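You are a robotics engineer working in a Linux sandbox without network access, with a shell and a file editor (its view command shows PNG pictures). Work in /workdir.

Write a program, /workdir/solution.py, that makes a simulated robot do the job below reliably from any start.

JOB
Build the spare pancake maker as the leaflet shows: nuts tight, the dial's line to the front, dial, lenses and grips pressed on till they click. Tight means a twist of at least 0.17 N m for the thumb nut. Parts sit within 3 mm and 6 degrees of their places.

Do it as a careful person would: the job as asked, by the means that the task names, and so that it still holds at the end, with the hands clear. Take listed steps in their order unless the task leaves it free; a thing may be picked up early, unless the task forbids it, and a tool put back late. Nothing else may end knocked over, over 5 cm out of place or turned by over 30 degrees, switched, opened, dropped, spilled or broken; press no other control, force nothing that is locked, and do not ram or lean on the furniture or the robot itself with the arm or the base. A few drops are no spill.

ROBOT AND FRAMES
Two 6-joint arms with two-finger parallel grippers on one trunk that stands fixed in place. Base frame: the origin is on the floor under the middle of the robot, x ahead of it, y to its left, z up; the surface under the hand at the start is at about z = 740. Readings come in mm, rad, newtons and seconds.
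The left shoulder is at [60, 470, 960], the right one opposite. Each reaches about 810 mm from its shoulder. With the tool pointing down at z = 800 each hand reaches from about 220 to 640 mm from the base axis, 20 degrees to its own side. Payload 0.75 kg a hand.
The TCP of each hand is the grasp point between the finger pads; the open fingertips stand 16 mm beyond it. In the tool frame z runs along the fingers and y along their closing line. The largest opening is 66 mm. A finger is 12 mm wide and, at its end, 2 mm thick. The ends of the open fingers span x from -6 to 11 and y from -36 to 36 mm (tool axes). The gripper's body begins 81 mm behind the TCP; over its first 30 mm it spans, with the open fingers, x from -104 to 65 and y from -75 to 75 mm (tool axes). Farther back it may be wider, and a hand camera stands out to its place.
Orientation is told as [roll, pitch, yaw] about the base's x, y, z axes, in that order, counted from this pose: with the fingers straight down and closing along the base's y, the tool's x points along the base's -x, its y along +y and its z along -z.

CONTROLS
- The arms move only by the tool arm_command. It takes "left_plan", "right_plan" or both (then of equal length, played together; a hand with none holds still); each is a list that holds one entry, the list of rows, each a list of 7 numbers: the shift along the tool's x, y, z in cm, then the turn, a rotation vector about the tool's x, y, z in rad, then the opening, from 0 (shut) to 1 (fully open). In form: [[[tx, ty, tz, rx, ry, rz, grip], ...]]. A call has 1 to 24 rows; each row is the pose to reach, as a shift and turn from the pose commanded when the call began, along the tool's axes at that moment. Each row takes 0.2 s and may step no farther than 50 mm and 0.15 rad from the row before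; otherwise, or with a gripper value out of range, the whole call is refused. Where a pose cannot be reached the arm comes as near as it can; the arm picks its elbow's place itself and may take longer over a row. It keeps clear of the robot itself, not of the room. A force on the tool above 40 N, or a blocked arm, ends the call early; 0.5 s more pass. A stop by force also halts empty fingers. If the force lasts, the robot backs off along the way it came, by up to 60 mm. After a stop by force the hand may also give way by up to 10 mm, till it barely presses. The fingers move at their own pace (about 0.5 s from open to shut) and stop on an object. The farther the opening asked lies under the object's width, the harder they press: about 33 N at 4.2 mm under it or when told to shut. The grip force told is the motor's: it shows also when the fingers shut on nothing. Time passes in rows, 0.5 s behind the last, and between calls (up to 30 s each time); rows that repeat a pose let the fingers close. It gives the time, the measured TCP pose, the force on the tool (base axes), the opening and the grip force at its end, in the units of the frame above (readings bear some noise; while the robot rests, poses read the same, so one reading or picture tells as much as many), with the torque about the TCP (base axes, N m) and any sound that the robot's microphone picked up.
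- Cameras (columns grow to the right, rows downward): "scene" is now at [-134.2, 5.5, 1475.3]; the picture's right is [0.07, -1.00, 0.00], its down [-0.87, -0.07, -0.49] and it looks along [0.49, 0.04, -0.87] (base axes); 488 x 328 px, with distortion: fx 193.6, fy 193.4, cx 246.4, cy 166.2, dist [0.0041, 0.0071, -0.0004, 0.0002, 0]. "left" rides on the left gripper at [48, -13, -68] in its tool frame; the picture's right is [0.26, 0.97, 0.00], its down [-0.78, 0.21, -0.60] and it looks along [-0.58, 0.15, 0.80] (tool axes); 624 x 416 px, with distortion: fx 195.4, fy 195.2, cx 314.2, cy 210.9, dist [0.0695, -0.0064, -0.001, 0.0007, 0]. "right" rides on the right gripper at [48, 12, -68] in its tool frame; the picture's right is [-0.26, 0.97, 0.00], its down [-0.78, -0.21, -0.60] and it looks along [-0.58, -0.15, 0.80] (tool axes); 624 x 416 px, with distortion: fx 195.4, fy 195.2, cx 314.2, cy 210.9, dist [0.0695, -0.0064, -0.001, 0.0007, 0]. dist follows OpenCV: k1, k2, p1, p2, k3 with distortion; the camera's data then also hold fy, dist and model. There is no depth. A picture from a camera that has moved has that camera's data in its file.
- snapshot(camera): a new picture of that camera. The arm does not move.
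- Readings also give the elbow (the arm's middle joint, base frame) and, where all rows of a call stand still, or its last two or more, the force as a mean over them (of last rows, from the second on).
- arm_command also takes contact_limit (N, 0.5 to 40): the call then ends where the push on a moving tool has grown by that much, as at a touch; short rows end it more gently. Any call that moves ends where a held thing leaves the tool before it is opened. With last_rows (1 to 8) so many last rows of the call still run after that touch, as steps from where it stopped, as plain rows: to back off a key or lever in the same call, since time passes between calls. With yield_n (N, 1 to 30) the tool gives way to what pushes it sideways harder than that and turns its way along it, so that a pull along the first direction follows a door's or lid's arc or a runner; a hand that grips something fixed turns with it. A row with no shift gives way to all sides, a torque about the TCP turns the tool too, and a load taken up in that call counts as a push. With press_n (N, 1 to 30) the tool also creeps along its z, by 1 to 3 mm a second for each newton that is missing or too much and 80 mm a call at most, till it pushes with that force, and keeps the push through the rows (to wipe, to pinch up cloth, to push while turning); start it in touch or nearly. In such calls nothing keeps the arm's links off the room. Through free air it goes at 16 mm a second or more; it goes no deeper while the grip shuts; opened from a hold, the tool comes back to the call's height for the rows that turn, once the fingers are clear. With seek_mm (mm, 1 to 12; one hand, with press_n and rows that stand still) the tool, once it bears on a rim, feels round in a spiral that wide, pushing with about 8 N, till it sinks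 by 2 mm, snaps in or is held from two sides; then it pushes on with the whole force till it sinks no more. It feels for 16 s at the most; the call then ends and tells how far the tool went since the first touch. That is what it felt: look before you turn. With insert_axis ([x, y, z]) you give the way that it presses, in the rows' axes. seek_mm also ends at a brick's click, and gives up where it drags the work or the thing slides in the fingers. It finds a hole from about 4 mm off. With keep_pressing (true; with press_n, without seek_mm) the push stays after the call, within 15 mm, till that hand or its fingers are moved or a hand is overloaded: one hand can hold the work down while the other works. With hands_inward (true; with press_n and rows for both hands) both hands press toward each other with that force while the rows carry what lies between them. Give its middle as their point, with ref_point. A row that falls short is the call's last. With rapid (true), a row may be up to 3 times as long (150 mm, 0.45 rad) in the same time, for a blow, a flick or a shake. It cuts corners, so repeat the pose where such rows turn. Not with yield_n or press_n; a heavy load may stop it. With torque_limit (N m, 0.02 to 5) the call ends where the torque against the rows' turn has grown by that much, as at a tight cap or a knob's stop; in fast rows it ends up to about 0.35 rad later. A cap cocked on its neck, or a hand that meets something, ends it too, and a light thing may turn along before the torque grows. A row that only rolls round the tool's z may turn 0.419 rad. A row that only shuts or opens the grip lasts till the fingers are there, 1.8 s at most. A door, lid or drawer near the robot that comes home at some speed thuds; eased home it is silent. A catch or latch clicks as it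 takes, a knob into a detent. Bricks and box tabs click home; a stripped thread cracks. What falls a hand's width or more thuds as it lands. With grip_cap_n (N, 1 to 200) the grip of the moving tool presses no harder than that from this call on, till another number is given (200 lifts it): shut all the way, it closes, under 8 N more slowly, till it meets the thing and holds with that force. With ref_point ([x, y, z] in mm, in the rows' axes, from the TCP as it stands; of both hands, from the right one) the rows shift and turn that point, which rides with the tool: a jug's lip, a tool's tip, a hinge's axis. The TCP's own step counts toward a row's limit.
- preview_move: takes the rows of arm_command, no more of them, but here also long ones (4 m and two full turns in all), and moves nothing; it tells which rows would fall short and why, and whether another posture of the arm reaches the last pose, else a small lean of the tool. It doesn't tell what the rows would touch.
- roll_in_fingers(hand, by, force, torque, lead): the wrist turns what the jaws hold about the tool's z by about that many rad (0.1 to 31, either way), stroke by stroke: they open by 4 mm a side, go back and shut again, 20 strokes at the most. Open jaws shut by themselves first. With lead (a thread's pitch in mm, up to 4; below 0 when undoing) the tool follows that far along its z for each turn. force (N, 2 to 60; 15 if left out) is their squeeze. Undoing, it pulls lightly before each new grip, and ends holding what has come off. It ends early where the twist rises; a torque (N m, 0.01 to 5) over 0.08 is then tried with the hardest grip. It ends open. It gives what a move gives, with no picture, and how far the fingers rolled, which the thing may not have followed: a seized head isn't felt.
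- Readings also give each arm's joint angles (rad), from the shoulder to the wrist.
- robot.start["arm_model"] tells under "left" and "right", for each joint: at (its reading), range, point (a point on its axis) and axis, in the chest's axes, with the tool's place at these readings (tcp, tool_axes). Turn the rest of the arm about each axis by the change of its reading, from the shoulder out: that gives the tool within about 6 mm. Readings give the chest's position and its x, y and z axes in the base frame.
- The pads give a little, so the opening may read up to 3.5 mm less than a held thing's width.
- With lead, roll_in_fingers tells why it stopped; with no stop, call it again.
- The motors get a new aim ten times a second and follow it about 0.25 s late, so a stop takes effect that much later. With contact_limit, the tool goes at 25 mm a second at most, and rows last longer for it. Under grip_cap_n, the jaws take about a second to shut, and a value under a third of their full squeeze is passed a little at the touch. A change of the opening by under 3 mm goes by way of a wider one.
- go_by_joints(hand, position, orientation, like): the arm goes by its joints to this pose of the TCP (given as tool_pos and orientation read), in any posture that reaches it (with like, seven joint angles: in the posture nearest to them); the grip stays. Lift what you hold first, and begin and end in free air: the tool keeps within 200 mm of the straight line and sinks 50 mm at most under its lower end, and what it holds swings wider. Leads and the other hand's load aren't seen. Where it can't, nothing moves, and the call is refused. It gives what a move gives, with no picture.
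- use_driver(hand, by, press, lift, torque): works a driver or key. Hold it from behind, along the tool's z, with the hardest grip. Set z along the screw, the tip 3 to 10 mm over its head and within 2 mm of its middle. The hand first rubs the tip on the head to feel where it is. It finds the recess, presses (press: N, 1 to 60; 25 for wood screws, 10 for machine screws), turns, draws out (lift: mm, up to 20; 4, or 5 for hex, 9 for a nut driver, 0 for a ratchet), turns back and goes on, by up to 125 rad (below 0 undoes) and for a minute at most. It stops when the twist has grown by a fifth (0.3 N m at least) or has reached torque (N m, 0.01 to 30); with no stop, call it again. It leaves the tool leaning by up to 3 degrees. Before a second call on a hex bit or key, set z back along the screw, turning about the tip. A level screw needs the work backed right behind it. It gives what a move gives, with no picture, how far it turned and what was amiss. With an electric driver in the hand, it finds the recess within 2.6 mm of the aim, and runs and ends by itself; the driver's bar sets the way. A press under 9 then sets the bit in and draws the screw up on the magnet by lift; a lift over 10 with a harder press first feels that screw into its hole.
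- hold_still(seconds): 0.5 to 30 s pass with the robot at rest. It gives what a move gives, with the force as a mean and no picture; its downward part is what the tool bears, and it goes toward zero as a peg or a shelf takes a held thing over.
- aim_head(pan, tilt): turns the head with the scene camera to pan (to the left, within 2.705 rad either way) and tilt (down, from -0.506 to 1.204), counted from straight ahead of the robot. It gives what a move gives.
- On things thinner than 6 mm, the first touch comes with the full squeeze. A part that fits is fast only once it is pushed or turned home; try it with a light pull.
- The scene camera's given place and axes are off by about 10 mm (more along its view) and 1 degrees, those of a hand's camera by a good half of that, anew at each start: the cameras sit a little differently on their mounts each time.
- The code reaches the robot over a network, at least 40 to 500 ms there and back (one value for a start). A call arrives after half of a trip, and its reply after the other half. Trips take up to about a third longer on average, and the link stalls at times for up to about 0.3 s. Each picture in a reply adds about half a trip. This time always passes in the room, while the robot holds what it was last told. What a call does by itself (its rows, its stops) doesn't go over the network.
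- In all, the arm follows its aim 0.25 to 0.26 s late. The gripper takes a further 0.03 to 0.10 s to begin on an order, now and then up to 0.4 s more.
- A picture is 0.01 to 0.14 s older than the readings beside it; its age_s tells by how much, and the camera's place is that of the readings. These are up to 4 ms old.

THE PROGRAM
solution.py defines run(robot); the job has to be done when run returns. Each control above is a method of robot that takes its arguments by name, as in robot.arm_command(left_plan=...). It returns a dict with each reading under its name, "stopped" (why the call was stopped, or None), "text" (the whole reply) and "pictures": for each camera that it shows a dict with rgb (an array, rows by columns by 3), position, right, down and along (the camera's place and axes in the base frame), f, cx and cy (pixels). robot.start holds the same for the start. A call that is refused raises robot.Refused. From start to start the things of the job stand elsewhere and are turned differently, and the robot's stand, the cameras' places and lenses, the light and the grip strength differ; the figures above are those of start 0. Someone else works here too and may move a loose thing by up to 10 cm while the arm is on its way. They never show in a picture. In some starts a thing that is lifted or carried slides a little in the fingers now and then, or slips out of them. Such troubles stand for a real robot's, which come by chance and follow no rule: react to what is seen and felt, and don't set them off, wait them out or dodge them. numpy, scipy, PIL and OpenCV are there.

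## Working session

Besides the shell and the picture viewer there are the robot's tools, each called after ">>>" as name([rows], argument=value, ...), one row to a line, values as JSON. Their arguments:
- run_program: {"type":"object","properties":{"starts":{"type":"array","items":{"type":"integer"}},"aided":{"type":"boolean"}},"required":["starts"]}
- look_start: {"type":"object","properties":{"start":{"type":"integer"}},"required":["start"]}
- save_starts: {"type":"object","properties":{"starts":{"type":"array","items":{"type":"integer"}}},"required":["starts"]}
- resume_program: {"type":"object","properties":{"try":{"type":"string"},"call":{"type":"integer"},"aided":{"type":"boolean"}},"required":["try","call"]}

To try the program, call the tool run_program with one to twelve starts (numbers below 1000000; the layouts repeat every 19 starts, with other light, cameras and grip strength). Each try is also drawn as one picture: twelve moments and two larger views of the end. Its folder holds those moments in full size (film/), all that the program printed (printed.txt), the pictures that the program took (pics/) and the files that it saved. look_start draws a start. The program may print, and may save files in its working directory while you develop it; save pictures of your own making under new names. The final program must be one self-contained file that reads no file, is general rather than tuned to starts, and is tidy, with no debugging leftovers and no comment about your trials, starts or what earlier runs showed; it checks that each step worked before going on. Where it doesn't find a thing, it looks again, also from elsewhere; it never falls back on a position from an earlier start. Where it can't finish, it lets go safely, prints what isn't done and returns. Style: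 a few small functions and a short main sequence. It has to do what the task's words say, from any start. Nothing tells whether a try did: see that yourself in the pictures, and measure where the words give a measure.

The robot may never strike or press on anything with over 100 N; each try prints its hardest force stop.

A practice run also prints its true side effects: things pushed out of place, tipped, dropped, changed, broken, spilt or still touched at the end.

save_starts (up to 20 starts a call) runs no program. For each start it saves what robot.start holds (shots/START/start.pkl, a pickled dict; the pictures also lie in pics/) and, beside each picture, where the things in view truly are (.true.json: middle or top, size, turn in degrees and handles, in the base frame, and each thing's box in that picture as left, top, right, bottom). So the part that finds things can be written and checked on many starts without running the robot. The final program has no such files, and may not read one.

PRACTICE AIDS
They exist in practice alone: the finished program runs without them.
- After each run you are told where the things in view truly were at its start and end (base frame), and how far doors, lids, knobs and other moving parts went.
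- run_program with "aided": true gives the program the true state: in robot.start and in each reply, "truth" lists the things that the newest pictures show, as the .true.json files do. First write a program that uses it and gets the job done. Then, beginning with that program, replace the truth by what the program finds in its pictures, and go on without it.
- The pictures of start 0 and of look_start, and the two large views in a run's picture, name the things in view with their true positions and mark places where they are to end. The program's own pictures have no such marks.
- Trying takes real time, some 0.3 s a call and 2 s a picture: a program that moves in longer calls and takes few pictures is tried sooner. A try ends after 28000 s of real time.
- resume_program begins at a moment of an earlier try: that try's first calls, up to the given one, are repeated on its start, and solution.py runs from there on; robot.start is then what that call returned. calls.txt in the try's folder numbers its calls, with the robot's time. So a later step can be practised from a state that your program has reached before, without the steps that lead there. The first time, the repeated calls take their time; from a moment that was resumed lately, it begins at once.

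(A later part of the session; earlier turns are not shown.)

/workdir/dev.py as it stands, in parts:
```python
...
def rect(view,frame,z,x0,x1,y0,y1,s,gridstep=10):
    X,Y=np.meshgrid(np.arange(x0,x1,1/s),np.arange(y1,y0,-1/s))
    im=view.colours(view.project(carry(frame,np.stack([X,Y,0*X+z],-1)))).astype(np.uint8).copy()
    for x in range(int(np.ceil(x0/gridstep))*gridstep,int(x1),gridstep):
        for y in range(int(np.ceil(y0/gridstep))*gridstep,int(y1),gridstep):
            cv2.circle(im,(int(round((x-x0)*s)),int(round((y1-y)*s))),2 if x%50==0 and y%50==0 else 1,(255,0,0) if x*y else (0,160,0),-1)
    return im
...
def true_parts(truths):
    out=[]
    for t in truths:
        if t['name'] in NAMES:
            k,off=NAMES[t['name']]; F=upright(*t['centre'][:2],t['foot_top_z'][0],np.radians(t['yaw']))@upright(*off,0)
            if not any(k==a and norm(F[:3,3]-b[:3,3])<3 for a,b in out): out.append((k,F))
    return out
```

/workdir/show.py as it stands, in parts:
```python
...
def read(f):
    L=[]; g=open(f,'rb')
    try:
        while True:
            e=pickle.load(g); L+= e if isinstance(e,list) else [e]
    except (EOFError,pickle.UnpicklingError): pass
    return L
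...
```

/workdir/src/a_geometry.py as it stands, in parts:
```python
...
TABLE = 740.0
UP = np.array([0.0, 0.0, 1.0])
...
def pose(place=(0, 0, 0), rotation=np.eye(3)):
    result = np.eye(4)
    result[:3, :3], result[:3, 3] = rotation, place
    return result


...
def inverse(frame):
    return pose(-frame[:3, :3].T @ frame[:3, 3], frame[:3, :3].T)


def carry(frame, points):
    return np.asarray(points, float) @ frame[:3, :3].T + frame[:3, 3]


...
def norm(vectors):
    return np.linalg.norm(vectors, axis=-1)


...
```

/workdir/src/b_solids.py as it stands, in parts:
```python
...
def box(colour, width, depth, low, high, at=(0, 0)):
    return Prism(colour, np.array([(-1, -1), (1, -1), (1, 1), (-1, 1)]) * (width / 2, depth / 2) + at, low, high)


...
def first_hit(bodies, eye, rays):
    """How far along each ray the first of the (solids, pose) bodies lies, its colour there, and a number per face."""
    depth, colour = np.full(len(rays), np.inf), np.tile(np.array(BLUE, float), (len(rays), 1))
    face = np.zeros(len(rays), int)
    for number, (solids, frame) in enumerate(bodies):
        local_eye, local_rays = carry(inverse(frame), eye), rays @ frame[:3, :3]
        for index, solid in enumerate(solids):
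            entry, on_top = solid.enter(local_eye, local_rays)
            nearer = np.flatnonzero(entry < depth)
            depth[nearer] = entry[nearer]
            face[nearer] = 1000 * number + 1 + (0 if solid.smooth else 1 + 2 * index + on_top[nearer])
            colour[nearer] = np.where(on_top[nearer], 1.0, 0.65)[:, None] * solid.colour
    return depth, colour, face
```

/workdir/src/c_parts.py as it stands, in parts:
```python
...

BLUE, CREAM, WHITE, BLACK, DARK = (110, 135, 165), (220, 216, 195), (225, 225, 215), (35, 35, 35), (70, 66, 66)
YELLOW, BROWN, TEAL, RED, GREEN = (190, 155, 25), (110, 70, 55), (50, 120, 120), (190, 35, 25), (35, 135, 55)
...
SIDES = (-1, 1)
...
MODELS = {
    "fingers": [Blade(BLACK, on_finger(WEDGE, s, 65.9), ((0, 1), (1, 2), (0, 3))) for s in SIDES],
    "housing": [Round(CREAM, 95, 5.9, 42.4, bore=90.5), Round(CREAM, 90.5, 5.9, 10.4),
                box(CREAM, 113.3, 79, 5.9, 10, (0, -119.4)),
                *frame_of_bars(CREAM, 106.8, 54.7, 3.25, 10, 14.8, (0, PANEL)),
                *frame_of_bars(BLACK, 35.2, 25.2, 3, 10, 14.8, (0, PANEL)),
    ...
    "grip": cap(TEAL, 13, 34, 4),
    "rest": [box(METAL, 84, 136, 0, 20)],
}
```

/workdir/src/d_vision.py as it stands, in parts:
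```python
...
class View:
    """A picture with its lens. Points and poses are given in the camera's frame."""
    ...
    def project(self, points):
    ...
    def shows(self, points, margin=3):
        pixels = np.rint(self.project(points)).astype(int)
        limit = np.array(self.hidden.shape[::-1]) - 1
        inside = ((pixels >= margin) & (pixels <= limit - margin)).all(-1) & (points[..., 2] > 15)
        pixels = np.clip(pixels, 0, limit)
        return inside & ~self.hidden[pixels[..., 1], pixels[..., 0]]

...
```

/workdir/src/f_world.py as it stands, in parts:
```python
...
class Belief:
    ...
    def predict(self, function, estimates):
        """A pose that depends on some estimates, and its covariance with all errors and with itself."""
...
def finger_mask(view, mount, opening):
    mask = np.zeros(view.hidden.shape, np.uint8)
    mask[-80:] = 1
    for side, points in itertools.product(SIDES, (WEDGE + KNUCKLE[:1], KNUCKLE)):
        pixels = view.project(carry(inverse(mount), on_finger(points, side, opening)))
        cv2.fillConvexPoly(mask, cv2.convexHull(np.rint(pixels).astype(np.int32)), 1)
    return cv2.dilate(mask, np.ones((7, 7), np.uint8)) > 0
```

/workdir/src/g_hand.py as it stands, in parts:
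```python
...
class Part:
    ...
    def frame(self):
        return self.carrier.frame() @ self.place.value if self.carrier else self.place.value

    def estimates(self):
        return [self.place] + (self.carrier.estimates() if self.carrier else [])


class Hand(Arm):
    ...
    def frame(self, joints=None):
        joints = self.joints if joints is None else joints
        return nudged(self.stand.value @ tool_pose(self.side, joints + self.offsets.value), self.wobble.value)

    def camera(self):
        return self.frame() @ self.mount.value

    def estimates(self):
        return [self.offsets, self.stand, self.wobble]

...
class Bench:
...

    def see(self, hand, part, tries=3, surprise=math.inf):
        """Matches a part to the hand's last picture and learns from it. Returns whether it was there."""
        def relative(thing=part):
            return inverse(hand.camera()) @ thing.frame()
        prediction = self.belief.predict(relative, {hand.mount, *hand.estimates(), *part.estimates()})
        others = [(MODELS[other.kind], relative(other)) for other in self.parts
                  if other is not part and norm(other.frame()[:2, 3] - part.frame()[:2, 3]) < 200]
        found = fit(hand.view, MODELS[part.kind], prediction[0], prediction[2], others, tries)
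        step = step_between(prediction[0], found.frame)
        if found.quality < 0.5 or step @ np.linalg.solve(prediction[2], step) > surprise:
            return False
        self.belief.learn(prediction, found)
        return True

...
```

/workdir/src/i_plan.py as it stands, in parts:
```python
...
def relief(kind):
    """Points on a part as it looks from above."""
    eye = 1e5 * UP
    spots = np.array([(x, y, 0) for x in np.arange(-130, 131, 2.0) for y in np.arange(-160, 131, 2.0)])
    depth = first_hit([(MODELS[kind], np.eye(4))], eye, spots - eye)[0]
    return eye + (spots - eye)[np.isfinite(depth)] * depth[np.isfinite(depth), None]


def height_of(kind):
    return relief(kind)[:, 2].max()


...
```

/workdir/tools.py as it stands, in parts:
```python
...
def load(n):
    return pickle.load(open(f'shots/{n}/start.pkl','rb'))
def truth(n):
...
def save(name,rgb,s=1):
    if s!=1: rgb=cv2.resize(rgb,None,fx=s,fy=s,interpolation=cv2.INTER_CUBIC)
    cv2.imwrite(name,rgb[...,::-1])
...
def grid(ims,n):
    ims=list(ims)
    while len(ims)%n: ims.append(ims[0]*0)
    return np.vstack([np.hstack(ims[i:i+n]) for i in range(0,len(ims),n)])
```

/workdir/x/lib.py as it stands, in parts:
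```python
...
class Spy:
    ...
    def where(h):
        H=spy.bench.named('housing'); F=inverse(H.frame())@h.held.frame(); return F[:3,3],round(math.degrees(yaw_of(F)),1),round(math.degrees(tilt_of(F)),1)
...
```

```bash
cd /workdir; cat x/lib.py x/e4.py show.py build.sh dev.py
```

```text
import pickle, time, os, traceback, zlib
np.set_printoptions(suppress=True,linewidth=200,precision=1)
START=int(os.getcwd().split('start')[-1].split('_')[0]) if 'start' in os.getcwd() else 0
EDGE=[235,205,240,238,245,255,258,250,235,278,205,275,245,243,250,280,295,298,205]
NAMES={'pancake maker housing':('housing',(0,32)),'thermostat':('thermostat',(0,-3.5)),'heat fuse':('fuse',(0,0)),'control cover':('cover',(0,0)),'heat shield':('shield',(0,0)),'insulator':('insulator',(0,0)),'heating element':('element',(0,12.5)),'hot plate':('plate',(0,0)),'heat dial':('dial',(0,0)),'red lens':('red lens',(0,0)),'green lens':('green lens',(0,0)),'thumb nut':('nut',(0,0)),'handle grip':('grip',(0,0))}
def true_parts(truths):
    out=[]
    for t in truths or []:
        if t['name'] in NAMES:
            k,off=NAMES[t['name']]; F=upright(*t['centre'][:2],t['foot_top_z'][0],np.radians(t['yaw']))@upright(*off,0)
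            if not any(k==a and norm(F[:3,3]-b[:3,3])<3 for a,b in out): out.append((k,F))
    return out
class Spy:
    def __init__(s,robot): s.r=robot; s.start=robot.start; s.Refused=robot.Refused; s.n=0; s.pics=0; s.truth=robot.start.get('truth'); s.t=0; s.log=[]; s.f=open('trace.txt','w'); s.g=open('log.pkl','wb'); s.t0=time.time()
    def say(s,*a): print(f'[{s.n} p{s.pics} {s.t:.0f}s]',*a,file=s.f,flush=True)
    def keep(s,**k): pickle.dump(k,s.g); s.g.flush()
    def __getattr__(s,name):
        def call(**k):
            r=getattr(s.r,name)(**k); s.n+=1; s.t=r.get('t',s.t)
            if name=='snapshot': s.pics+=1; s.truth=r.get('truth'); s.pic=r['pictures'][k['camera']]
            odd=[l for l in r['text'].split('\n') if not l.startswith(('left_','right_','t:','chest','head','left joints','right joints'))]
            if odd and name!='snapshot': s.say('  <',name,odd,r['stopped'])
            return r
        return call
def rel_truth(spy,kind,near=None):
    T=true_parts(spy.truth); H=[F for k,F in T if k=='housing']
    tl=[t['tilt'] for t in spy.truth or [] if NAMES.get(t['name'],('',))[0]==kind]
    R=[((inverse(H[0])@F)[:3,3],round(math.degrees(yaw_of(inverse(H[0])@F))),t) for (k,F),t in zip([x for x in T if x[0]==kind],tl)] if H else []
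    return min(R,key=lambda r:norm(r[0]-near)) if R and near is not None else R
def instrument(spy):
    global fit
    fit0=fit; last=[None]
    def fit2(view,solids,expected,spread,*a,**k):
        f=fit0(view,solids,expected,spread,*a,**k); last[0]=(expected,spread,f); return f
    fit=fit2
    see=Bench.see
    def see2(b,hand,part,*a,**k):
        others=[(o.kind,inverse(hand.camera())@o.frame()) for o in b.parts if o is not part and norm(o.frame()[:2,3]-part.frame()[:2,3])<200]
        ok=see(b,hand,part,*a,**k); e,s,f=last[0]; d=step_between(e,f.frame)
        spy.say('  see',part.kind,'ok' if ok else 'NO',f'q={f.quality:.2f} n={f.edges} chi={d@np.linalg.solve(s,d):.0f}',d[:3],np.degrees(d[3:]))
        spy.keep(tag='see',pic=spy.pics,h=hand.side,kind=part.kind,frame=f.frame,pred=e,spread=s,q=f.quality,ok=ok,mount=hand.mount.value,opening=hand.opening,others=others,held=part is hand.held,cam=hand.camera(),on=type(part.carrier).__name__)
        return ok
    Bench.see=see2
    look=Hand.look
    def look2(h):
        look(h); spy.keep(tag='pic',pic=spy.pics,h=h.side,data=dict(spy.pic,rgb=cv2.imencode('.png',spy.pic['rgb'])[1]),truth=spy.truth,joints=h.joints,opening=h.opening)
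    Hand.look=look2
    move=Arm.move
    def move2(a,*legs,**k):
        q=a.joints.copy(); bias=a.bias.copy(); move(a,*legs,**k)
        spy.keep(tag='move',h=a.side,q=q,goal=legs[-1][0][-1],after=a.joints.copy(),bias=bias,n=spy.n,learn=k.get('learn',True),held=a.held and a.held.kind,aim=a.aim)
    Arm.move=move2
    settle=Hand.settle
    def settle2(h,tool,point=PINCH,*r,**k):
        m=h.miss(tool,point); n0=spy.n; settle(h,tool,point,*r,**k); n=h.miss(tool,point); spy.say('    settle',spy.n-n0,m[:3],'->',n[:3],np.degrees(n[3:]),'bias',h.bias*1000)
    Hand.settle=settle2
    tap=Hand.tap
    def tap2(h,tool,point,depth):
        tap(h,tool,point,depth); spy.say('    TAP',h.miss(tool,point)[:3])
    Hand.tap=tap2
    press=Arm.press
    def press2(h,force,point):
        a=carry(h.frame(),point); press(h,force,point); spy.say('    press',force,carry(h.frame(),point)-a,'h',where(h),h.opening)
    Arm.press=press2
    def where(h):
        H=spy.bench.named('housing'); F=inverse(H.frame())@h.held.frame(); return F[:3,3],round(math.degrees(yaw_of(F)),1),round(math.degrees(tilt_of(F)),1)
    G=globals()
    def wrapf(name,after=None):
        f=G[name]
        def g(*a,**k):
            spy.say('==' if name in('fit_part','relay','drag_housing') else ' -',name,*[(x.part.kind,x.hand.side,round(x.cost,1),x.part.frame()[:3,3],'->',x.goal[:3,3],'lean',round(math.degrees(tilt_of(x.grasp)))) for x in a if isinstance(x,Plan) and name in('fit_part','relay','drag_housing')]); r=f(*a,**k)
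            if after: after(*a)
            return r
        G[name]=g
    def fitted(b,plan,step):
        p=plan.part.place.value; t=rel_truth(spy,plan.part.kind,step.seat[:3,3]); d=step_between(step.seat,p)
        spy.say('FINAL',step.kind,d[:3],np.degrees(d[3:]),'truth',t,f'wall {time.time()-spy.t0:.0f} cpu {time.process_time():.0f}')
    def viewed(b,h,step,*a):
        if h.held: w=where(h); spy.say('   at',*w,'truth',rel_truth(spy,step.kind,w[0]))
    wrapf('fit_part',fitted); wrapf('relay'); wrapf('drag_housing',lambda b,p:spy.say('housing',p.part.frame()[:3,3],math.degrees(yaw_of(p.part.frame())),math.degrees(yaw_of(p.goal))))
    wrapf('grasp',lambda b,p:spy.say('   opening',p.hand.opening)); wrapf('pick',lambda b,p:spy.say('   in hand',step_between(inverse(p.grasp),p.part.place.value)*(1,1,1,57,57,57),p.hand.opening)); wrapf('put_down'); wrapf('lower'); wrapf('let_go'); wrapf('check_view',viewed); wrapf('park')
def setup(robot):
    spy=Spy(robot); instrument(spy); b=spy.bench=Bench(spy); b.inside_table=lambda p:p[...,0]-EDGE[START%19]
    for h in b.hands: h.jump(h.posture(hand_pose(h.side,SHOULDERS[h.side]+(300,0,-20),0)))
    add_truth(b,robot.start['truth'])
    for h in b.hands: calibrate(spy,b,h); park(b,h)
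    return spy,b
def add_truth(b,truth):
    for k,F in true_parts(truth):
        if not any(p.kind==k and norm(p.frame()[:3,3]-F[:3,3])<15 for p in b.parts):
            b.add(k,F,(1.5,1.5,0.2,0.002,0.002,0.02))
            if k=='element': b.add('rest',shifted(F,-20*UP),[1]*6)
def calibrate(spy,b,h):
    s=1 if h.side=='left' else -1; pics=[]; views=[]
    for p,yaw in (((350,300,900),0.9),((330,250,960),0),((470,100,930),-1.2),((520,330,900),-2.4)):
        T=hand_pose(h.side,(p[0],s*p[1],p[2]),s*yaw); h.move(([h.posture(T)],1)); h.look(); pics.append(spy.pic); views.append((h.view,h.joints)); add_truth(b,spy.truth)
    spy.say('fingers',b.find_fingers(h,pics)); q=h.joints
    for v,j in views:
        h.view,h.joints=v,j; v.hidden=finger_mask(v,h.mount.value,65.9); b.belief.blur(h.wobble,WOBBLE,0); h.wobble.value=np.zeros(6)
        for k in ['housing','plate','cover','shield','insulator','thermostat','dial','fuse']:
            for p in b.parts:
                if p.kind==k and (v.shows((inverse(h.camera())@p.frame())[:3,3],10) or k=='housing'): b.see(h,p,6 if k=='housing' else 3,40)
    spy.say('offsets',np.degrees(h.offsets.value),h.stand.value[:3,3])
def run(robot):
    spy,b=setup(robot)
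    SK={0:LEAFLET[:7],2:LEAFLET[6:11],7:LEAFLET[11:],16:[],14:LEAFLET[12:14]}[START]
    try:
        move_housing(b,LEAFLET); print('housing',b.named('housing').frame()[:3,3])
        for st in SK:
            try: assemble(b,[st]); print(st.kind,'ok',end='; ')
            except Trouble as e:
                print(st.kind,e); spy.say(traceback.format_exc())
                for h in b.hands:
                    if h.held:
                        p=h.held; b.hand_over(p,b.named('housing'),p.frame(),[1,1,1,.02,.02,.02]); p.seat=st.seat; let_go(h,HOLDS[p.kind].width)
        for h in b.hands: park(b,h)
    except Exception: print(traceback.format_exc()[-900:])
from dev import *
def read(f):
    L=[]; g=open(f,'rb')
    try:
        while True:
            e=pickle.load(g); L+= e if isinstance(e,list) else [e]
    except (EOFError,pickle.UnpicklingError): pass
    return L
def logs(run): return read(glob.glob(f'runs/{run.replace(":","_start")}/log.pkl')[0] if ':' in run else glob.glob(f'runs/{run}*/log.pkl')[0])
def picture(e):
    d=e['data']; return d if d['rgb'].ndim==3 else dict(d,rgb=cv2.imdecode(d['rgb'],1))
def panel(L,pic,kinds=None,s=3,size=(130,110),on=None,marks=True):
    data=picture([e for e in L if e['tag']=='pic' and e['pic']==pic][0]); S=list({(e['kind'],e.get('held')):e for e in L if e['tag']=='see' and e['pic']==pic}.values())
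    v=View(data)
    if S: v.hidden=finger_mask(v,S[0]['mount'],S[0]['opening'])
    im=cv2.resize(data['rgb'],None,fx=s,fy=s,interpolation=cv2.INTER_CUBIC); c=None
    for e in S:
        if kinds and e['kind'] not in kinds: continue
        o=Outline(v,MODELS[e['kind']],e['frame'],[(MODELS[k],F) for k,F in e['others']])
        if not len(o.points): continue
        px=o.pixels(e['frame']); off,cl=o.match(e['frame'],1.5)
        if e['kind']!='housing': c=(px.min(0)+px.max(0))/2
        for p,d,k in zip(px,off,cl):
            if marks: cv2.circle(im,tuple(np.rint(((p+0.5)*s-0.5)*16).astype(int)),14,(0,255,0) if k>0.2 and abs(d)<0.6 else (255,0,255),-1,cv2.LINE_AA,4)
    if c is None: c=np.array([314,230.])
    if size[0]>600: c=np.array([312,208.])
    im=cv2.getRectSubPix(im,(int(size[0]*s),int(size[1]*s)),(float(round(c[0]*s)),float(round(c[1]*s))))[::-1,::-1].copy()
    cv2.putText(im,str(pic),(3,14),0,0.5,(255,255,0)); return im
if __name__=='__main__':
    L=logs(sys.argv[1]); size=tuple(map(int,os.environ.get('SZ','130,110').split(',')))
    save('v/a.png',grid([panel(L,abs(int(p)),marks=int(p)>0,size=size,s=float(os.environ.get('S',3))) for p in sys.argv[2:]],int(os.environ.get('N',4))))
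#!/bin/bash
# usage: build.sh [extra dev file]
cd /workdir; cat src/[a-y]_*.py "$@" > solution.py; python -m py_compile solution.py
import pickle, json, glob, os, sys
exec(''.join(open(f).read() for f in sorted(glob.glob('/workdir/src/[a-y]_*.py'))))
from tools import load, truth, save, grid
np.set_printoptions(suppress=True,linewidth=200,precision=2)
def overlay(view,rgb,items,s=3,box=None,flip=True):
    im=cv2.resize(rgb,None,fx=s,fy=s,interpolation=cv2.INTER_CUBIC)
    allp=[]
    for k,(solids,frame) in enumerate(items):
        o=Outline(view,solids,frame,[it for j,it in enumerate(items) if j!=k])
        if len(o.points)==0: continue
        px=o.pixels(frame); off,cl=o.match(frame,1.5); allp.append(px)
        for p,d,c in zip(px,off,cl):
            cv2.circle(im,tuple(np.rint(((p+0.5)*s-0.5)*16).astype(int)),14,(0,255,0) if c>0.2 and abs(d)<0.6 else (255,0,255),-1,cv2.LINE_AA,4)
    if box is not None:
        c=np.vstack(allp); c=(c.min(0)+c.max(0))/2 if len(box)==2 else np.array(box[2:])
        im=cv2.getRectSubPix(im,(int(box[0]*s),int(box[1]*s)),(float(round(c[0]*s)),float(round(c[1]*s))))
    return im[::-1,::-1] if flip else im
def readpose(r,h): return pose(r[h+'_tool_pos'],Rotation.from_euler('xyz',r[h+'_orientation']).as_matrix()@np.diag([-1,1,-1]))
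def darkmask(L,h):
    m=np.percentile(np.array([e['pic']['rgb'].max(2) for e in L if e['h']==h]),85,axis=0)<95
    return cv2.dilate(cv2.morphologyEx(m.astype(np.uint8),cv2.MORPH_OPEN,np.ones((3,3))),np.ones((7,7)))>0
def rect(view,frame,z,x0,x1,y0,y1,s,gridstep=10):
    X,Y=np.meshgrid(np.arange(x0,x1,1/s),np.arange(y1,y0,-1/s))
    im=view.colours(view.project(carry(frame,np.stack([X,Y,0*X+z],-1)))).astype(np.uint8).copy()
    for x in range(int(np.ceil(x0/gridstep))*gridstep,int(x1),gridstep):
        for y in range(int(np.ceil(y0/gridstep))*gridstep,int(y1),gridstep):
            cv2.circle(im,(int(round((x-x0)*s)),int(round((y1-y)*s))),2 if x%50==0 and y%50==0 else 1,(255,0,0) if x*y else (0,160,0),-1)
    return im
_sp=spaced
def bundle(make,par,free,views,frames,iters=6,reach=2.0,fixpose=False,priors=None,verbose=True,psig=5.0):
    """adjust model params + per-view poses"""
    global spaced
    par=dict(par); frames=list(frames)
    for it in range(iters):
        rows=[];rhs=[];ws=[]
        nP=len(free); n=nP+6*len(views)
        A=np.zeros((n,n)); b=np.zeros(n); res=[]
        for k,(v,F) in enumerate(zip(views,frames)):
            rec=[]
            def sp1(l): s=_sp(l); rec.append(s); return s
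            spaced=sp1; o=Outline(v,make(par),F); spaced=_sp
            if len(o.points)<10: continue
            r=reach*(1-0.5*it/max(iters-1,1)); off,cl=o.match(F,round(r*2)/2)
            J=np.zeros((len(off),n)); J[:,nP+6*k:nP+6*k+6]=(o.motion(F)*o.normal[...,None]).sum(1)
            px=o.pixels(F)
            for j,name in enumerate(free):
                p2=dict(par); p2[name]+=0.01; itr=iter(rec); spaced=lambda l:next(itr)
                E=np.vstack([s.edges(inverse(F)[:3,3]) for s in make(p2)]); spaced=_sp
                J[:,j]=((v.project(carry(F,E[o.index,:3]))-px)*o.normal).sum(1)/0.01
            w=cl/(1+(off/(0.45*r))**2)**2
            A+=(J.T*w)@J; b+=J.T@(w*off); res.append(np.mean(np.sqrt(cl)*np.exp(-(off/0.9)**2)))
            if priors is not None:
                S=np.linalg.inv(priors[k][1]); sl=slice(nP+6*k,nP+6*k+6); A[sl,sl]+=S; b[sl]-=S@step_between(priors[k][0],F)
        A+=np.diag([1/psig**2]*nP+([1e8]*6 if fixpose else [1e-2]*3+[100]*3)*len(views))
        d=np.linalg.solve(A,b)
        for j,name in enumerate(free): par[name]+=d[j]
        frames=[nudged(F,d[nP+6*k:nP+6*k+6]) for k,F in enumerate(frames)]
    if verbose:
        sd=np.sqrt(np.diag(np.linalg.inv(A)))
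        print(' '.join(f'{nm}={par[nm]:.2f}({sd[j]:.2f})' for j,nm in enumerate(free))); print('q',np.array(res))
    return par,frames
def cam_spread(F,mm,rad):
    """covariance of body step due to camera pose uncertainty"""
    I=inverse(F); R,t=I[:3,:3],I[:3,3]
    K=np.array([[0,-t[2],t[1]],[t[2],0,-t[0]],[-t[1],t[0],0]])
    Ad=np.block([[R,K@R],[np.zeros((3,3)),R]])
    return Ad@np.diag([mm**2]*3+[rad**2]*3)@Ad.T
NAMES={'pancake maker housing':('housing',(0,32)),'thermostat':('thermostat',(0,-3.5)),'heat fuse':('fuse',(0,0)),'control cover':('cover',(0,0)),'heat shield':('shield',(0,0)),'insulator':('insulator',(0,0)),'heating element':('element',(0,12.5)),'hot plate':('plate',(0,0)),'heat dial':('dial',(0,0)),'red lens':('red lens',(0,0)),'green lens':('green lens',(0,0)),'thumb nut':('nut',(0,0)),'handle grip':('grip',(0,0))}
def true_parts(truths):
    out=[]
    for t in truths:
        if t['name'] in NAMES:
            k,off=NAMES[t['name']]; F=upright(*t['centre'][:2],t['foot_top_z'][0],np.radians(t['yaw']))@upright(*off,0)
            if not any(k==a and norm(F[:3,3]-b[:3,3])<3 for a,b in out): out.append((k,F))
    return out
```

View /workdir/start0/pics/000_scene.png

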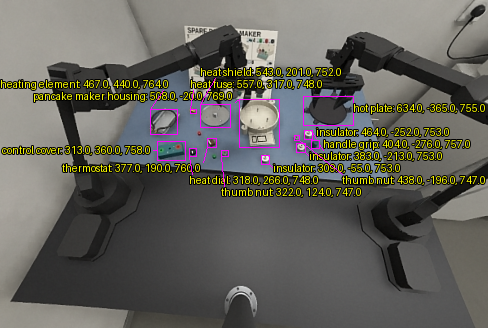

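```bash
cd /workdir; cat x/data.py; cat t20.py; cat t21.py; cat tools.py; ls runs; python - <<'E'
import pickle
from show import *
L=read('runs/009_start3/log.pkl')
print([(e['tag'],e.get('h')) for e in L])
print(L[3].keys())
E
```

```text
import pickle, time
def run(robot):
    t0=time.time(); LOG=[]; SV=[]
    rng=np.random.default_rng(int(abs(robot.start['pictures']['scene']['position'][0])*100))
    arms={s:Arm(robot,s) for s in('left','right')}
    def go(a,T): return a.play(a.path(joint_angles(a.side,T)))
    def snap(a,tag):
        r=robot.snapshot(camera=a.side)
        LOG.append(dict(tag=tag,h=a.side,read={k:v for k,v in a.reply.items() if k not in('pictures','truth')},pic=r['pictures'][a.side],truth=r['truth'],aim=a.aim.copy()))
    def park(a): go(a,hand_pose(a.side,(200,470*(1 if a.side=='left' else -1)*1.25,1000),0.7*(1 if a.side=='left' else -1)))
    def settle(a,T,K,B):
        goal=joint_angles(a.side,T); rec=[]
        a.play(a.path(goal+FRICTION*B*np.tanh((goal-a.joints)/0.003)))
        for k in range(5):
            rec.append((a.reply['t'],joint_angles(a.side,a.aim),a.joints.copy(),a.read.copy()))
            a.play([goal+np.clip(K*(goal-a.joints),-FRICTION*B,FRICTION*B)]*2)
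        rec.append((a.reply['t'],joint_angles(a.side,a.aim),a.joints.copy(),a.read.copy()))
        SV.append(dict(h=a.side,T=T,K=K,B=B,rec=rec))
    for a in arms.values(): park(a)
    r=robot.snapshot(camera='scene'); LOG.append(dict(tag='scene',h='scene',pic=r['pictures']['scene'],truth=r['truth']))
    for side,a in arms.items():
        s=1 if side=='left' else -1
        go(a,hand_pose(side,(330,s*330,960),0))
        for g in (0,0.3,0.6,1.0):
            a.grip=g; a.play([joint_angles(side,a.aim)]*4); snap(a,'finger')
        P=[(330,80,960,0,0),(450,130,900,-1.7,0),(520,380,900,-2.4,0),(600,250,900,-2.9,0.3),(330,200,880,1.2,0),(450,0,900,-0.5,0.2)]
        while len(P)<15:
            p=(rng.uniform(280,620),rng.uniform(-50,450),rng.uniform(830,900),rng.uniform(-3.1,2),rng.choice([0,0,0.15,0.3]))
            if reachable(side,hand_pose(side,(p[0],s*p[1],p[2]),s*p[3],p[4])): P.append(p)
        for k,p in enumerate(P):
            T=hand_pose(side,(p[0],s*p[1],p[2]),s*p[3],p[4])
            if not reachable(side,T): print('skip',p); continue
            if k>=11:
                go(a,shifted(T,rng.normal(0,6,3))); settle(a,T,*[(5,1.0),(3,1.0),(8,0.8),(5,1.3)][k-11])
            else: a.play(a.path(joint_angles(side,T))+[joint_angles(side,T)]*2)
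            snap(a,'view')
        park(a)
    pickle.dump(LOG,open('log.pkl','wb')); pickle.dump(SV,open('sv.pkl','wb')); print('wall',time.time()-t0)
from dev import *
import time
class R:
    def __init__(s,n): s.start=load(n)
EDGE=[235,205,240,238,245,255,258,250,235,278,205,275,245,243,250,280,295,298,205]
ims=[]
for n in (range(19) if len(sys.argv)<2 else map(int,sys.argv[1:])):
    b=Bench(R(n)); b.inside_table=lambda p:p[...,0]-EDGE[n]
    for k,F in true_parts(truth(n)):
        b.add(k,F,[1]*6)
        if k=='element': b.add('rest',shifted(F,-20*UP),[1]*6)
    if len(b.loose('grip'))<2: b.add('grip',upright(330,-300),[1]*6)
    if len(b.parts)<18: print(n,'incomplete',len(b.parts)); 
    H=b.named('housing'); out=[]; t=time.time(); moved=False
    im=np.full((283,467,3),255,np.uint8); P=lambda p:np.c_[(750-p[:,1])/3,(950-p[:,0])/3].astype(int)
    def paint(parts,c):
        q=P(surfaces(parts)); im[q[:,1].clip(0,282),q[:,0].clip(0,466)]=c
    paint(b.parts,(190,190,190))
    for i,st in enumerate(LEAFLET):
        if not b.loose(st.kind): continue
        steps=[s for s in LEAFLET[i:] if b.loose(s.kind)]
        for it in range(5):
            sc=seat_costs(b,st,H.frame())
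            plan=min((direct_plan(b,p,st,H.frame()) for p in b.loose(st.kind)),key=lambda p:p.cost)
            if sc.min()>2.6 and not moved:
                pl,bl,discs=site_plan(b,steps); moved=True
                out.append(f'\n   MOVE {H.frame()[:2,3].round()} {math.degrees(yaw_of(H.frame())):.0f} -> {pl.goal[:2,3]} {math.degrees(yaw_of(pl.goal)):.0f} c={pl.cost:.1f} {pl.hand.side} clear {[p.kind for p in bl]}')
                kc=np.vstack([d[:2]+[polar(d[2]*r,a) for a in range(0,360,15) for r in (0,.5,1)] for d in discs])
                for p in bl:
                    s=[s for s in steps if s.kind==p.kind]; s=s[[q for q in b.loose(p.kind)].index(p)]
                    r=relay_plan(b,p,seat_costs(b,s,pl.goal).min(2),kc); p.place.value=r.goal; out.append(f'clr:{r.cost:.1f}')
                H.place.value=pl.goal; paint([H],(255,160,160)); paint(bl,(0,0,255)); out.append('\n   ')
            elif plan.cost>HARD:
                r=min((relay_plan(b,p,sc.min(2)) for p in b.loose(st.kind)),key=lambda p:p.cost); r.part.place.value=r.goal; out.append(f'RELAY({st.kind} {r.cost:.1f} z{r.goal[2,3]:.0f})'); paint([r.part],(0,180,0))
            else: break
        out.append(f'{st.kind[:3]}:{plan.hand.side[0]}{min(plan.cost,99):.1f}/{min(sc.min(),99):.1f}')
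        plan.part.seat=plan.goal; plan.part.carrier=H; plan.part.place.value=plan.goal
    print(n,' '.join(out),f'{time.time()-t:.0f}s',flush=True)
    cv2.line(im,(0,(950-EDGE[n])//3),(466,(950-EDGE[n])//3),(0,0,0)); cv2.putText(im,str(n),(5,20),0,0.7,(0,0,0),2); ims.append(im)
save('v/a.png',grid(ims,4))
from dev import *
C=pickle.load(open('cams.pkl','rb'))
def tones(rgb):
    r,g,b=np.moveaxis(np.log(np.asarray(rgb,float)+8),-1,0); return np.stack([(r+g+b)/3,r-b,g-(r+b)/2],-1)
acc={}; tab=[]
ims=[]
for c in C:
    L=pickle.load(open(f"runs/009_start{c['n']}/log.pkl",'rb')); E=[e for e in L if e['h']==c['h'] and e['tag']=='view']
    parts=true_parts(sum([e['truth'] for e in E],[])); parts+=[('rest',shifted(F,-20*UP)) for k,F in parts if k=='element']
    tt=[]
    for e,r in list(zip(E,c['rec']))[:8]:
        v=View(e['pic']); v.hidden=finger_mask(v,c['mount'],65.9); cam=r['T']@c['mount']
        if c['n']==3 and c['h']=='left': ims.append(e['pic']['rgb'][::-1,::-1]); print(r['T'][:3,3],cam[:3,2])
        G=np.array([(x,y,TABLE) for x in range(290,680,8) for y in range(-450,550,8)],float); G=carry(inverse(cam),G); G=G[v.shows(G)]
        if len(G)<200: continue
        t=np.median(tones(v.colours(v.project(G)[None])[0]),0); tt.append(t)
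        for k,F in parts:
            F=inverse(cam)@F
            if not v.shows(F[:3,3]) or norm(F[:3,3])>400: continue
            rad=radius_of(k)+10; P=carry(F,np.array([(x,y,10) for x in np.linspace(-rad,rad,40) for y in np.linspace(-rad,rad,40)])); P=P[v.shows(P)]
            H=[first_hit([(MODELS[k],F)]+([(MODELS['element'],shifted(F,20*F[:3,2]))] if k=='rest' else []),np.zeros(3),P+d*P[:,2:]/195) for d in np.array([(0,0,0),(1,0,0),(-1,0,0),(0,1,0),(0,-1,0)])*1.0]
            ok=np.all([h[2]==H[0][2] for h in H],0)&(H[0][2]>0)&(H[0][2]<1000); T=tones(v.colours(v.project(P)[None])[0])-t
            col=np.nan_to_num(H[0][1],nan=-1).round()
            for cc in np.unique(col[ok],axis=0):
                m=ok&(col==cc).all(1); acc.setdefault((k,tuple(cc.astype(int).tolist())),[]).append(np.median(T[m],0))
    tab.append(np.r_[np.mean(tt,0),np.std(tt,0)])
print(np.array(tab)); T0=np.mean(tab,0)[:3]; print(T0,tones(BLUE))
def back(t): 
    t=t+tones(BLUE); s=t[0]*3; m=(s-t[2])/3; return np.exp([m+t[1]/2,m+t[2],m-t[1]/2])-8
for k in sorted(acc):
    a=np.array(acc[k]); print(k,len(a),np.median(a,0),'sd',a.std(0),'->',back(np.median(a,0)).round())
save('v/a.png',grid(ims,3))
import pickle, json, numpy as np, cv2, glob, os
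def load(n):
    return pickle.load(open(f'shots/{n}/start.pkl','rb'))
def truth(n):
    d={}
    out=[]
    for c in ['scene','left','right']:
        for t in json.load(open(f'shots/{n}/pics/000_{c}.true.json'))['things']:
            k=(t['name'],tuple(t['centre']))
            if k not in d:
                d[k]=t; out.append(t)
    return out
def save(name,rgb,s=1):
    if s!=1: rgb=cv2.resize(rgb,None,fx=s,fy=s,interpolation=cv2.INTER_CUBIC)
    cv2.imwrite(name,rgb[...,::-1])
def proj(pic,P):
    P=np.atleast_2d(P)-pic['position']; c=P@np.array([pic['right'],pic['down'],pic['along']]).T
    x,y=c[:,0]/c[:,2],c[:,1]/c[:,2]; k1,k2,p1,p2,k3=pic['dist']; r=x*x+y*y; d=1+k1*r+k2*r*r
    return np.c_[pic['f']*(x*d+2*p1*x*y+p2*(r+2*x*x))+pic['cx'],pic['fy']*(y*d+p1*(r+2*y*y)+2*p2*x*y)+pic['cy']]
def crop(pic,P,w,s):
    u=proj(pic,P)[0]
    return cv2.resize(cv2.getRectSubPix(pic['rgb'],(w,w),(float(round(u[0])),float(round(u[1]))))[::-1,::-1],None,fx=s,fy=s,interpolation=cv2.INTER_CUBIC)
def grid(ims,n):
    ims=list(ims)
    while len(ims)%n: ims.append(ims[0]*0)
    return np.vstack([np.hstack(ims[i:i+n]) for i in range(0,len(ims),n)])
002_start1
003_start0
004_start0
005_start0
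006_start0
007_start0
008_start0
008_start19
009_start0
009_start1
009_start10
009_start11
009_start2
009_start3
009_start4
009_start5
009_start6
009_start7
009_start8
009_start9
010_start1
010_start10
011_start0
012_start1
012_start2
012_start3
013_start1
014_start0
015_start0
016_start0
016_start16
016_start2
016_start7
[('scene', 'scene'), ('finger', 'left'), ('finger', 'left'), ('finger', 'left'), ('finger', 'left'), ('view', 'left'), ('view', 'left'), ('view', 'left'), ('view', 'left'), ('view', 'left'), ('view', 'left'), ('view', 'left'), ('view', 'left'), ('view', 'left'), ('view', 'left'), ('view', 'left'), ('view', 'left'), ('view', 'left'), ('view', 'left'), ('view', 'left'), ('finger', 'right'), ('finger', 'right'), ('finger', 'right'), ('finger', 'right'), ('view', 'right'), ('view', 'right'), ('view', 'right'), ('view', 'right'), ('view', 'right'), ('view', 'right'), ('view', 'right'), ('view', 'right'), ('view', 'right'), ('view', 'right'), ('view', 'right'), ('view', 'right'), ('view', 'right'), ('view', 'right'), ('view', 'right')]
dict_keys(['tag', 'h', 'read', 'pic', 'truth', 'aim'])
```

```bash
cd /workdir; export OMP_NUM_THREADS=1; cat > t22.py <<'E'
from dev import *
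C=pickle.load(open('cams.pkl','rb')); ims=[]
print([ (n,[t['foot_top_z'][0] for t in truth(n) if 'housing' in t['name']], [t['foot_top_z'][0] for t in truth(n) if 'element' in t['name']]) for n in range(19)])
for c in C:
    L=pickle.load(open(f"runs/009_start{c['n']}/log.pkl",'rb')); E=[e for e in L if e['h']==c['h'] and e['tag']=='view']
    parts=true_parts(sum([e['truth'] for e in E],[])); best=None
    for e,r in zip(E,c['rec']):
        v=View(e['pic']); v.hidden=finger_mask(v,c['mount'],65.9); cam=r['T']@c['mount']
        for k,F in parts:
            if k=='element':
                G=inverse(cam)@F; s=v.shows(carry(G,relief(k))).mean()
                if s>0.97 and (best is None or norm(G[:3,3])<best[0]): best=(norm(G[:3,3]),v,G)
    if best and len(ims)<8: ims.append(rect(best[1],best[2],0,-110,110,-120,100,1.6,50))
save('v/a.png',grid(ims,4))
E
python t22.py
```

```text
[(0, [740.0], [760.0]), (1, [740.0], [760.0]), (2, [740.0], [760.0]), (3, [740.0], [760.0]), (4, [740.0], [760.0]), (5, [740.0], [760.0]), (6, [740.0], [760.0]), (7, [740.0], [760.0]), (8, [740.0], [760.0]), (9, [740.0], [760.0]), (10, [740.0], [760.0]), (11, [740.0], [760.0]), (12, [740.0], [760.0]), (13, [740.0], [760.0]), (14, [740.0], [760.0]), (15, [740.0], [760.0]), (16, [740.0], [760.0]), (17, [740.0], [760.0]), (18, [740.0], [760.0])]
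```

View /workdir/v/a.png

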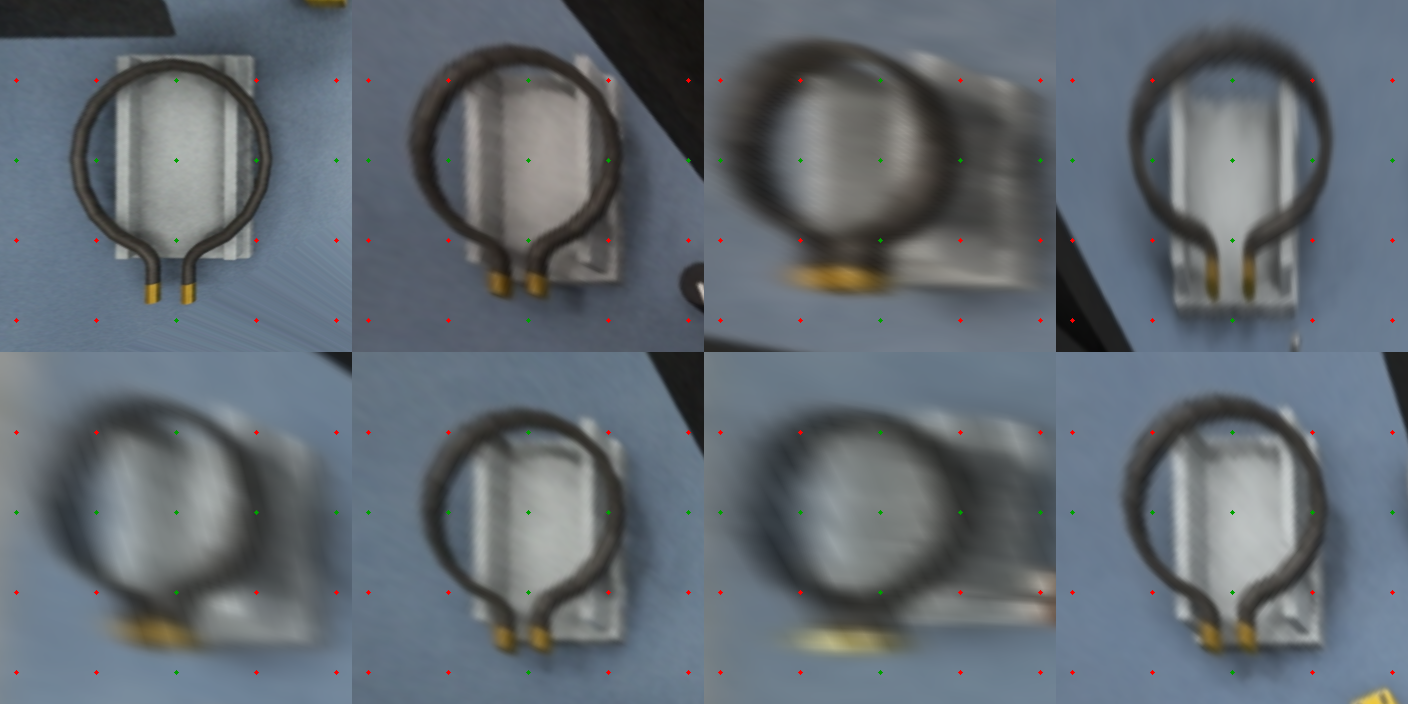

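```bash
cd /workdir; export OMP_NUM_THREADS=1; cp -r src src_old4
python - <<'E'
import re
p='src/c_parts.py'; s=open(p).read()
a=s.index('BLUE, CREAM'); b=s.index('SIDES =')
s=s[:a]+'''BLUE, CREAM, WHITE, BLACK, DARK = (118, 135, 154), (205, 202, 187), (220, 219, 215), (45, 45, 45), (66, 64, 63)
YELLOW, BROWN, TEAL, RED, GREEN = (200, 167, 62), (111, 85, 70), (69, 125, 130), (182, 57, 53), (56, 154, 81)
GREY, METAL = (150, 150, 150), (np.nan,) * 3
'''+s[b:]
s=s.replace('''"rest": [box(METAL, 84, 136, 0, 20)],''','''"rest": [box(METAL, 76, 128, 0, 3), *[box(METAL, 7, 128, 3, 20, (34.5 * s, 0)) for s in SIDES]],''')
open(p,'w').write(s)
p='src/b_solids.py'; s=open(p).read(); s=s.replace('1.0, 0.65)','1.0, 0.6)'); open(p,'w').write(s)
p='src/g_hand.py'; s=open(p).read()
s=s.replace('''    def see(self, hand, part, tries=3, surprise=math.inf):
        """Matches a part to the hand's last picture and learns from it. Returns whether it was there."""
        def relative(thing=part):
            return inverse(hand.camera()) @ thing.frame()
        prediction = self.belief.predict(relative, {hand.mount, *hand.estimates(), *part.estimates()})
        others = [(MODELS[other.kind], relative(other)) for other in self.parts
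''','''    def predict(self, hand, part):
        return self.belief.predict(lambda: inverse(hand.camera()) @ part.frame(),
                                   {hand.mount, *hand.estimates(), *part.estimates()})

    def see(self, hand, part, tries=3, surprise=math.inf):
        """Matches a part to the hand's last picture and learns from it. Returns whether it was there."""
        prediction = self.predict(hand, part)
        others = [(MODELS[other.kind], inverse(hand.camera()) @ other.frame()) for other in self.parts
''')
open(p,'w').write(s)
E
cat > src/j_find.py <<'E'


# ---------------------------------------------------------------- finding the parts by their colours

CELL = 2.5
FLOOR = np.stack(np.meshgrid(np.arange(150, 800, CELL), np.arange(-700, 700, CELL), TABLE, indexing="ij"), -1)[:, :, 0]
LARGEST_FIRST = ["housing", "plate", "shield", "element", "cover", "thermostat", "insulator", "grip", "dial", "fuse",
                 "nut", "red lens", "green lens"]


def tones(rgb):
    """Brightness, red against blue, and green against both."""
    red, green, blue = np.moveaxis(np.log(np.asarray(rgb, np.float32) + 8), -1, 0)
    return np.stack([(red + green + blue) / 3, red - blue, green - (red + blue) / 2], -1)


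def likeness(seen, colours):
    wanted = tones(np.nan_to_num(colours, nan=180))
    vivid = norm(wanted[..., 1:] - tones(BLUE)[1:])[..., None]
    return np.exp(-0.5 * (((seen - wanted) / ((0.45, 0.07, 0.06) + vivid * (0, 0.22, 0.2))) ** 2).sum(-1))


def sample(view, image, points):
    """The image's values where the points show; not a number where they do not."""
    return np.where(view.shows(points)[..., None], view.colours(view.project(points), image), np.nan)


def balanced_tones(view, camera):
    """The picture's tones, corrected so that the table has its own."""
    image = tones(view.rgb)
    seen = sample(view, image, carry(inverse(camera), FLOOR[50:-50:3, 100:-100:3])).reshape(-1, 3)
    table = np.nanmedian(seen, 0)
    for _ in range(3):
        table = np.median(seen[np.argsort(np.abs(seen - table) @ (0.2, 1, 1))[:np.isfinite(seen[:, 0]).sum() // 2]], 0)
    return image - table + tones(BLUE)


def standing(kind, frame):
    """The bodies that show where a part stands as it was laid out."""
    if kind == "element":
        return [(MODELS[kind], frame @ pose(UP * height_of("rest"))), (MODELS["rest"], frame)]
    return [(MODELS[kind], frame)]


@functools.cache
def blob(kind):
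    """A part's main colour, the height of that, and a filter that answers to it however the part is turned."""
    points = relief(kind)
    colours = np.nan_to_num(first_hit([(MODELS[kind], np.eye(4))], 1e5 * UP, points - 1e5 * UP)[1], nan=180)
    colour = np.median(colours, 0)
    points = points[(colours == colour).all(1)]
    rings = np.arange(0, 1.25 * norm(points[:, :2]).max() + 10, CELL)
    share = np.minimum(np.histogram(norm(points[:, :2]), rings)[0] * 4 / (math.pi * np.diff(rings ** 2)), 1)
    radius = np.hypot(*np.meshgrid(*[np.r_[-rings[:0:-1], rings]] * 2))
    kernel = np.interp(radius, rings[1:] - CELL / 2, share)
    centred = (kernel - kernel[radius <= rings[-1]].mean()) * (radius <= rings[-1])
    height = np.median(points[:, 2]) + standing(kind, np.eye(4))[0][1][2, 3]
    return colour, height, centred / (centred * kernel).sum()


def candidates(view, image, camera, kind):
    """Places on the table that show about the right patch of colour."""
    colour, height, kernel = blob(kind)
    like = sample(view, likeness(image, colour), carry(inverse(camera), FLOOR + UP * height)[..., None, :][..., 0, :])
    return like
E
rm src/j_find.py; grep -n "def relief" -A8 src/i_plan.py
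```

```text
67:def relief(kind):
68-    """Points on a part as it looks from above."""
69-    eye = 1e5 * UP
70-    spots = np.array([(x, y, 0) for x in np.arange(-130, 131, 2.0) for y in np.arange(-160, 131, 2.0)])
71-    depth = first_hit([(MODELS[kind], np.eye(4))], eye, spots - eye)[0]
72-    return eye + (spots - eye)[np.isfinite(depth)] * depth[np.isfinite(depth), None]
73-
74-
75-def height_of(kind):
```

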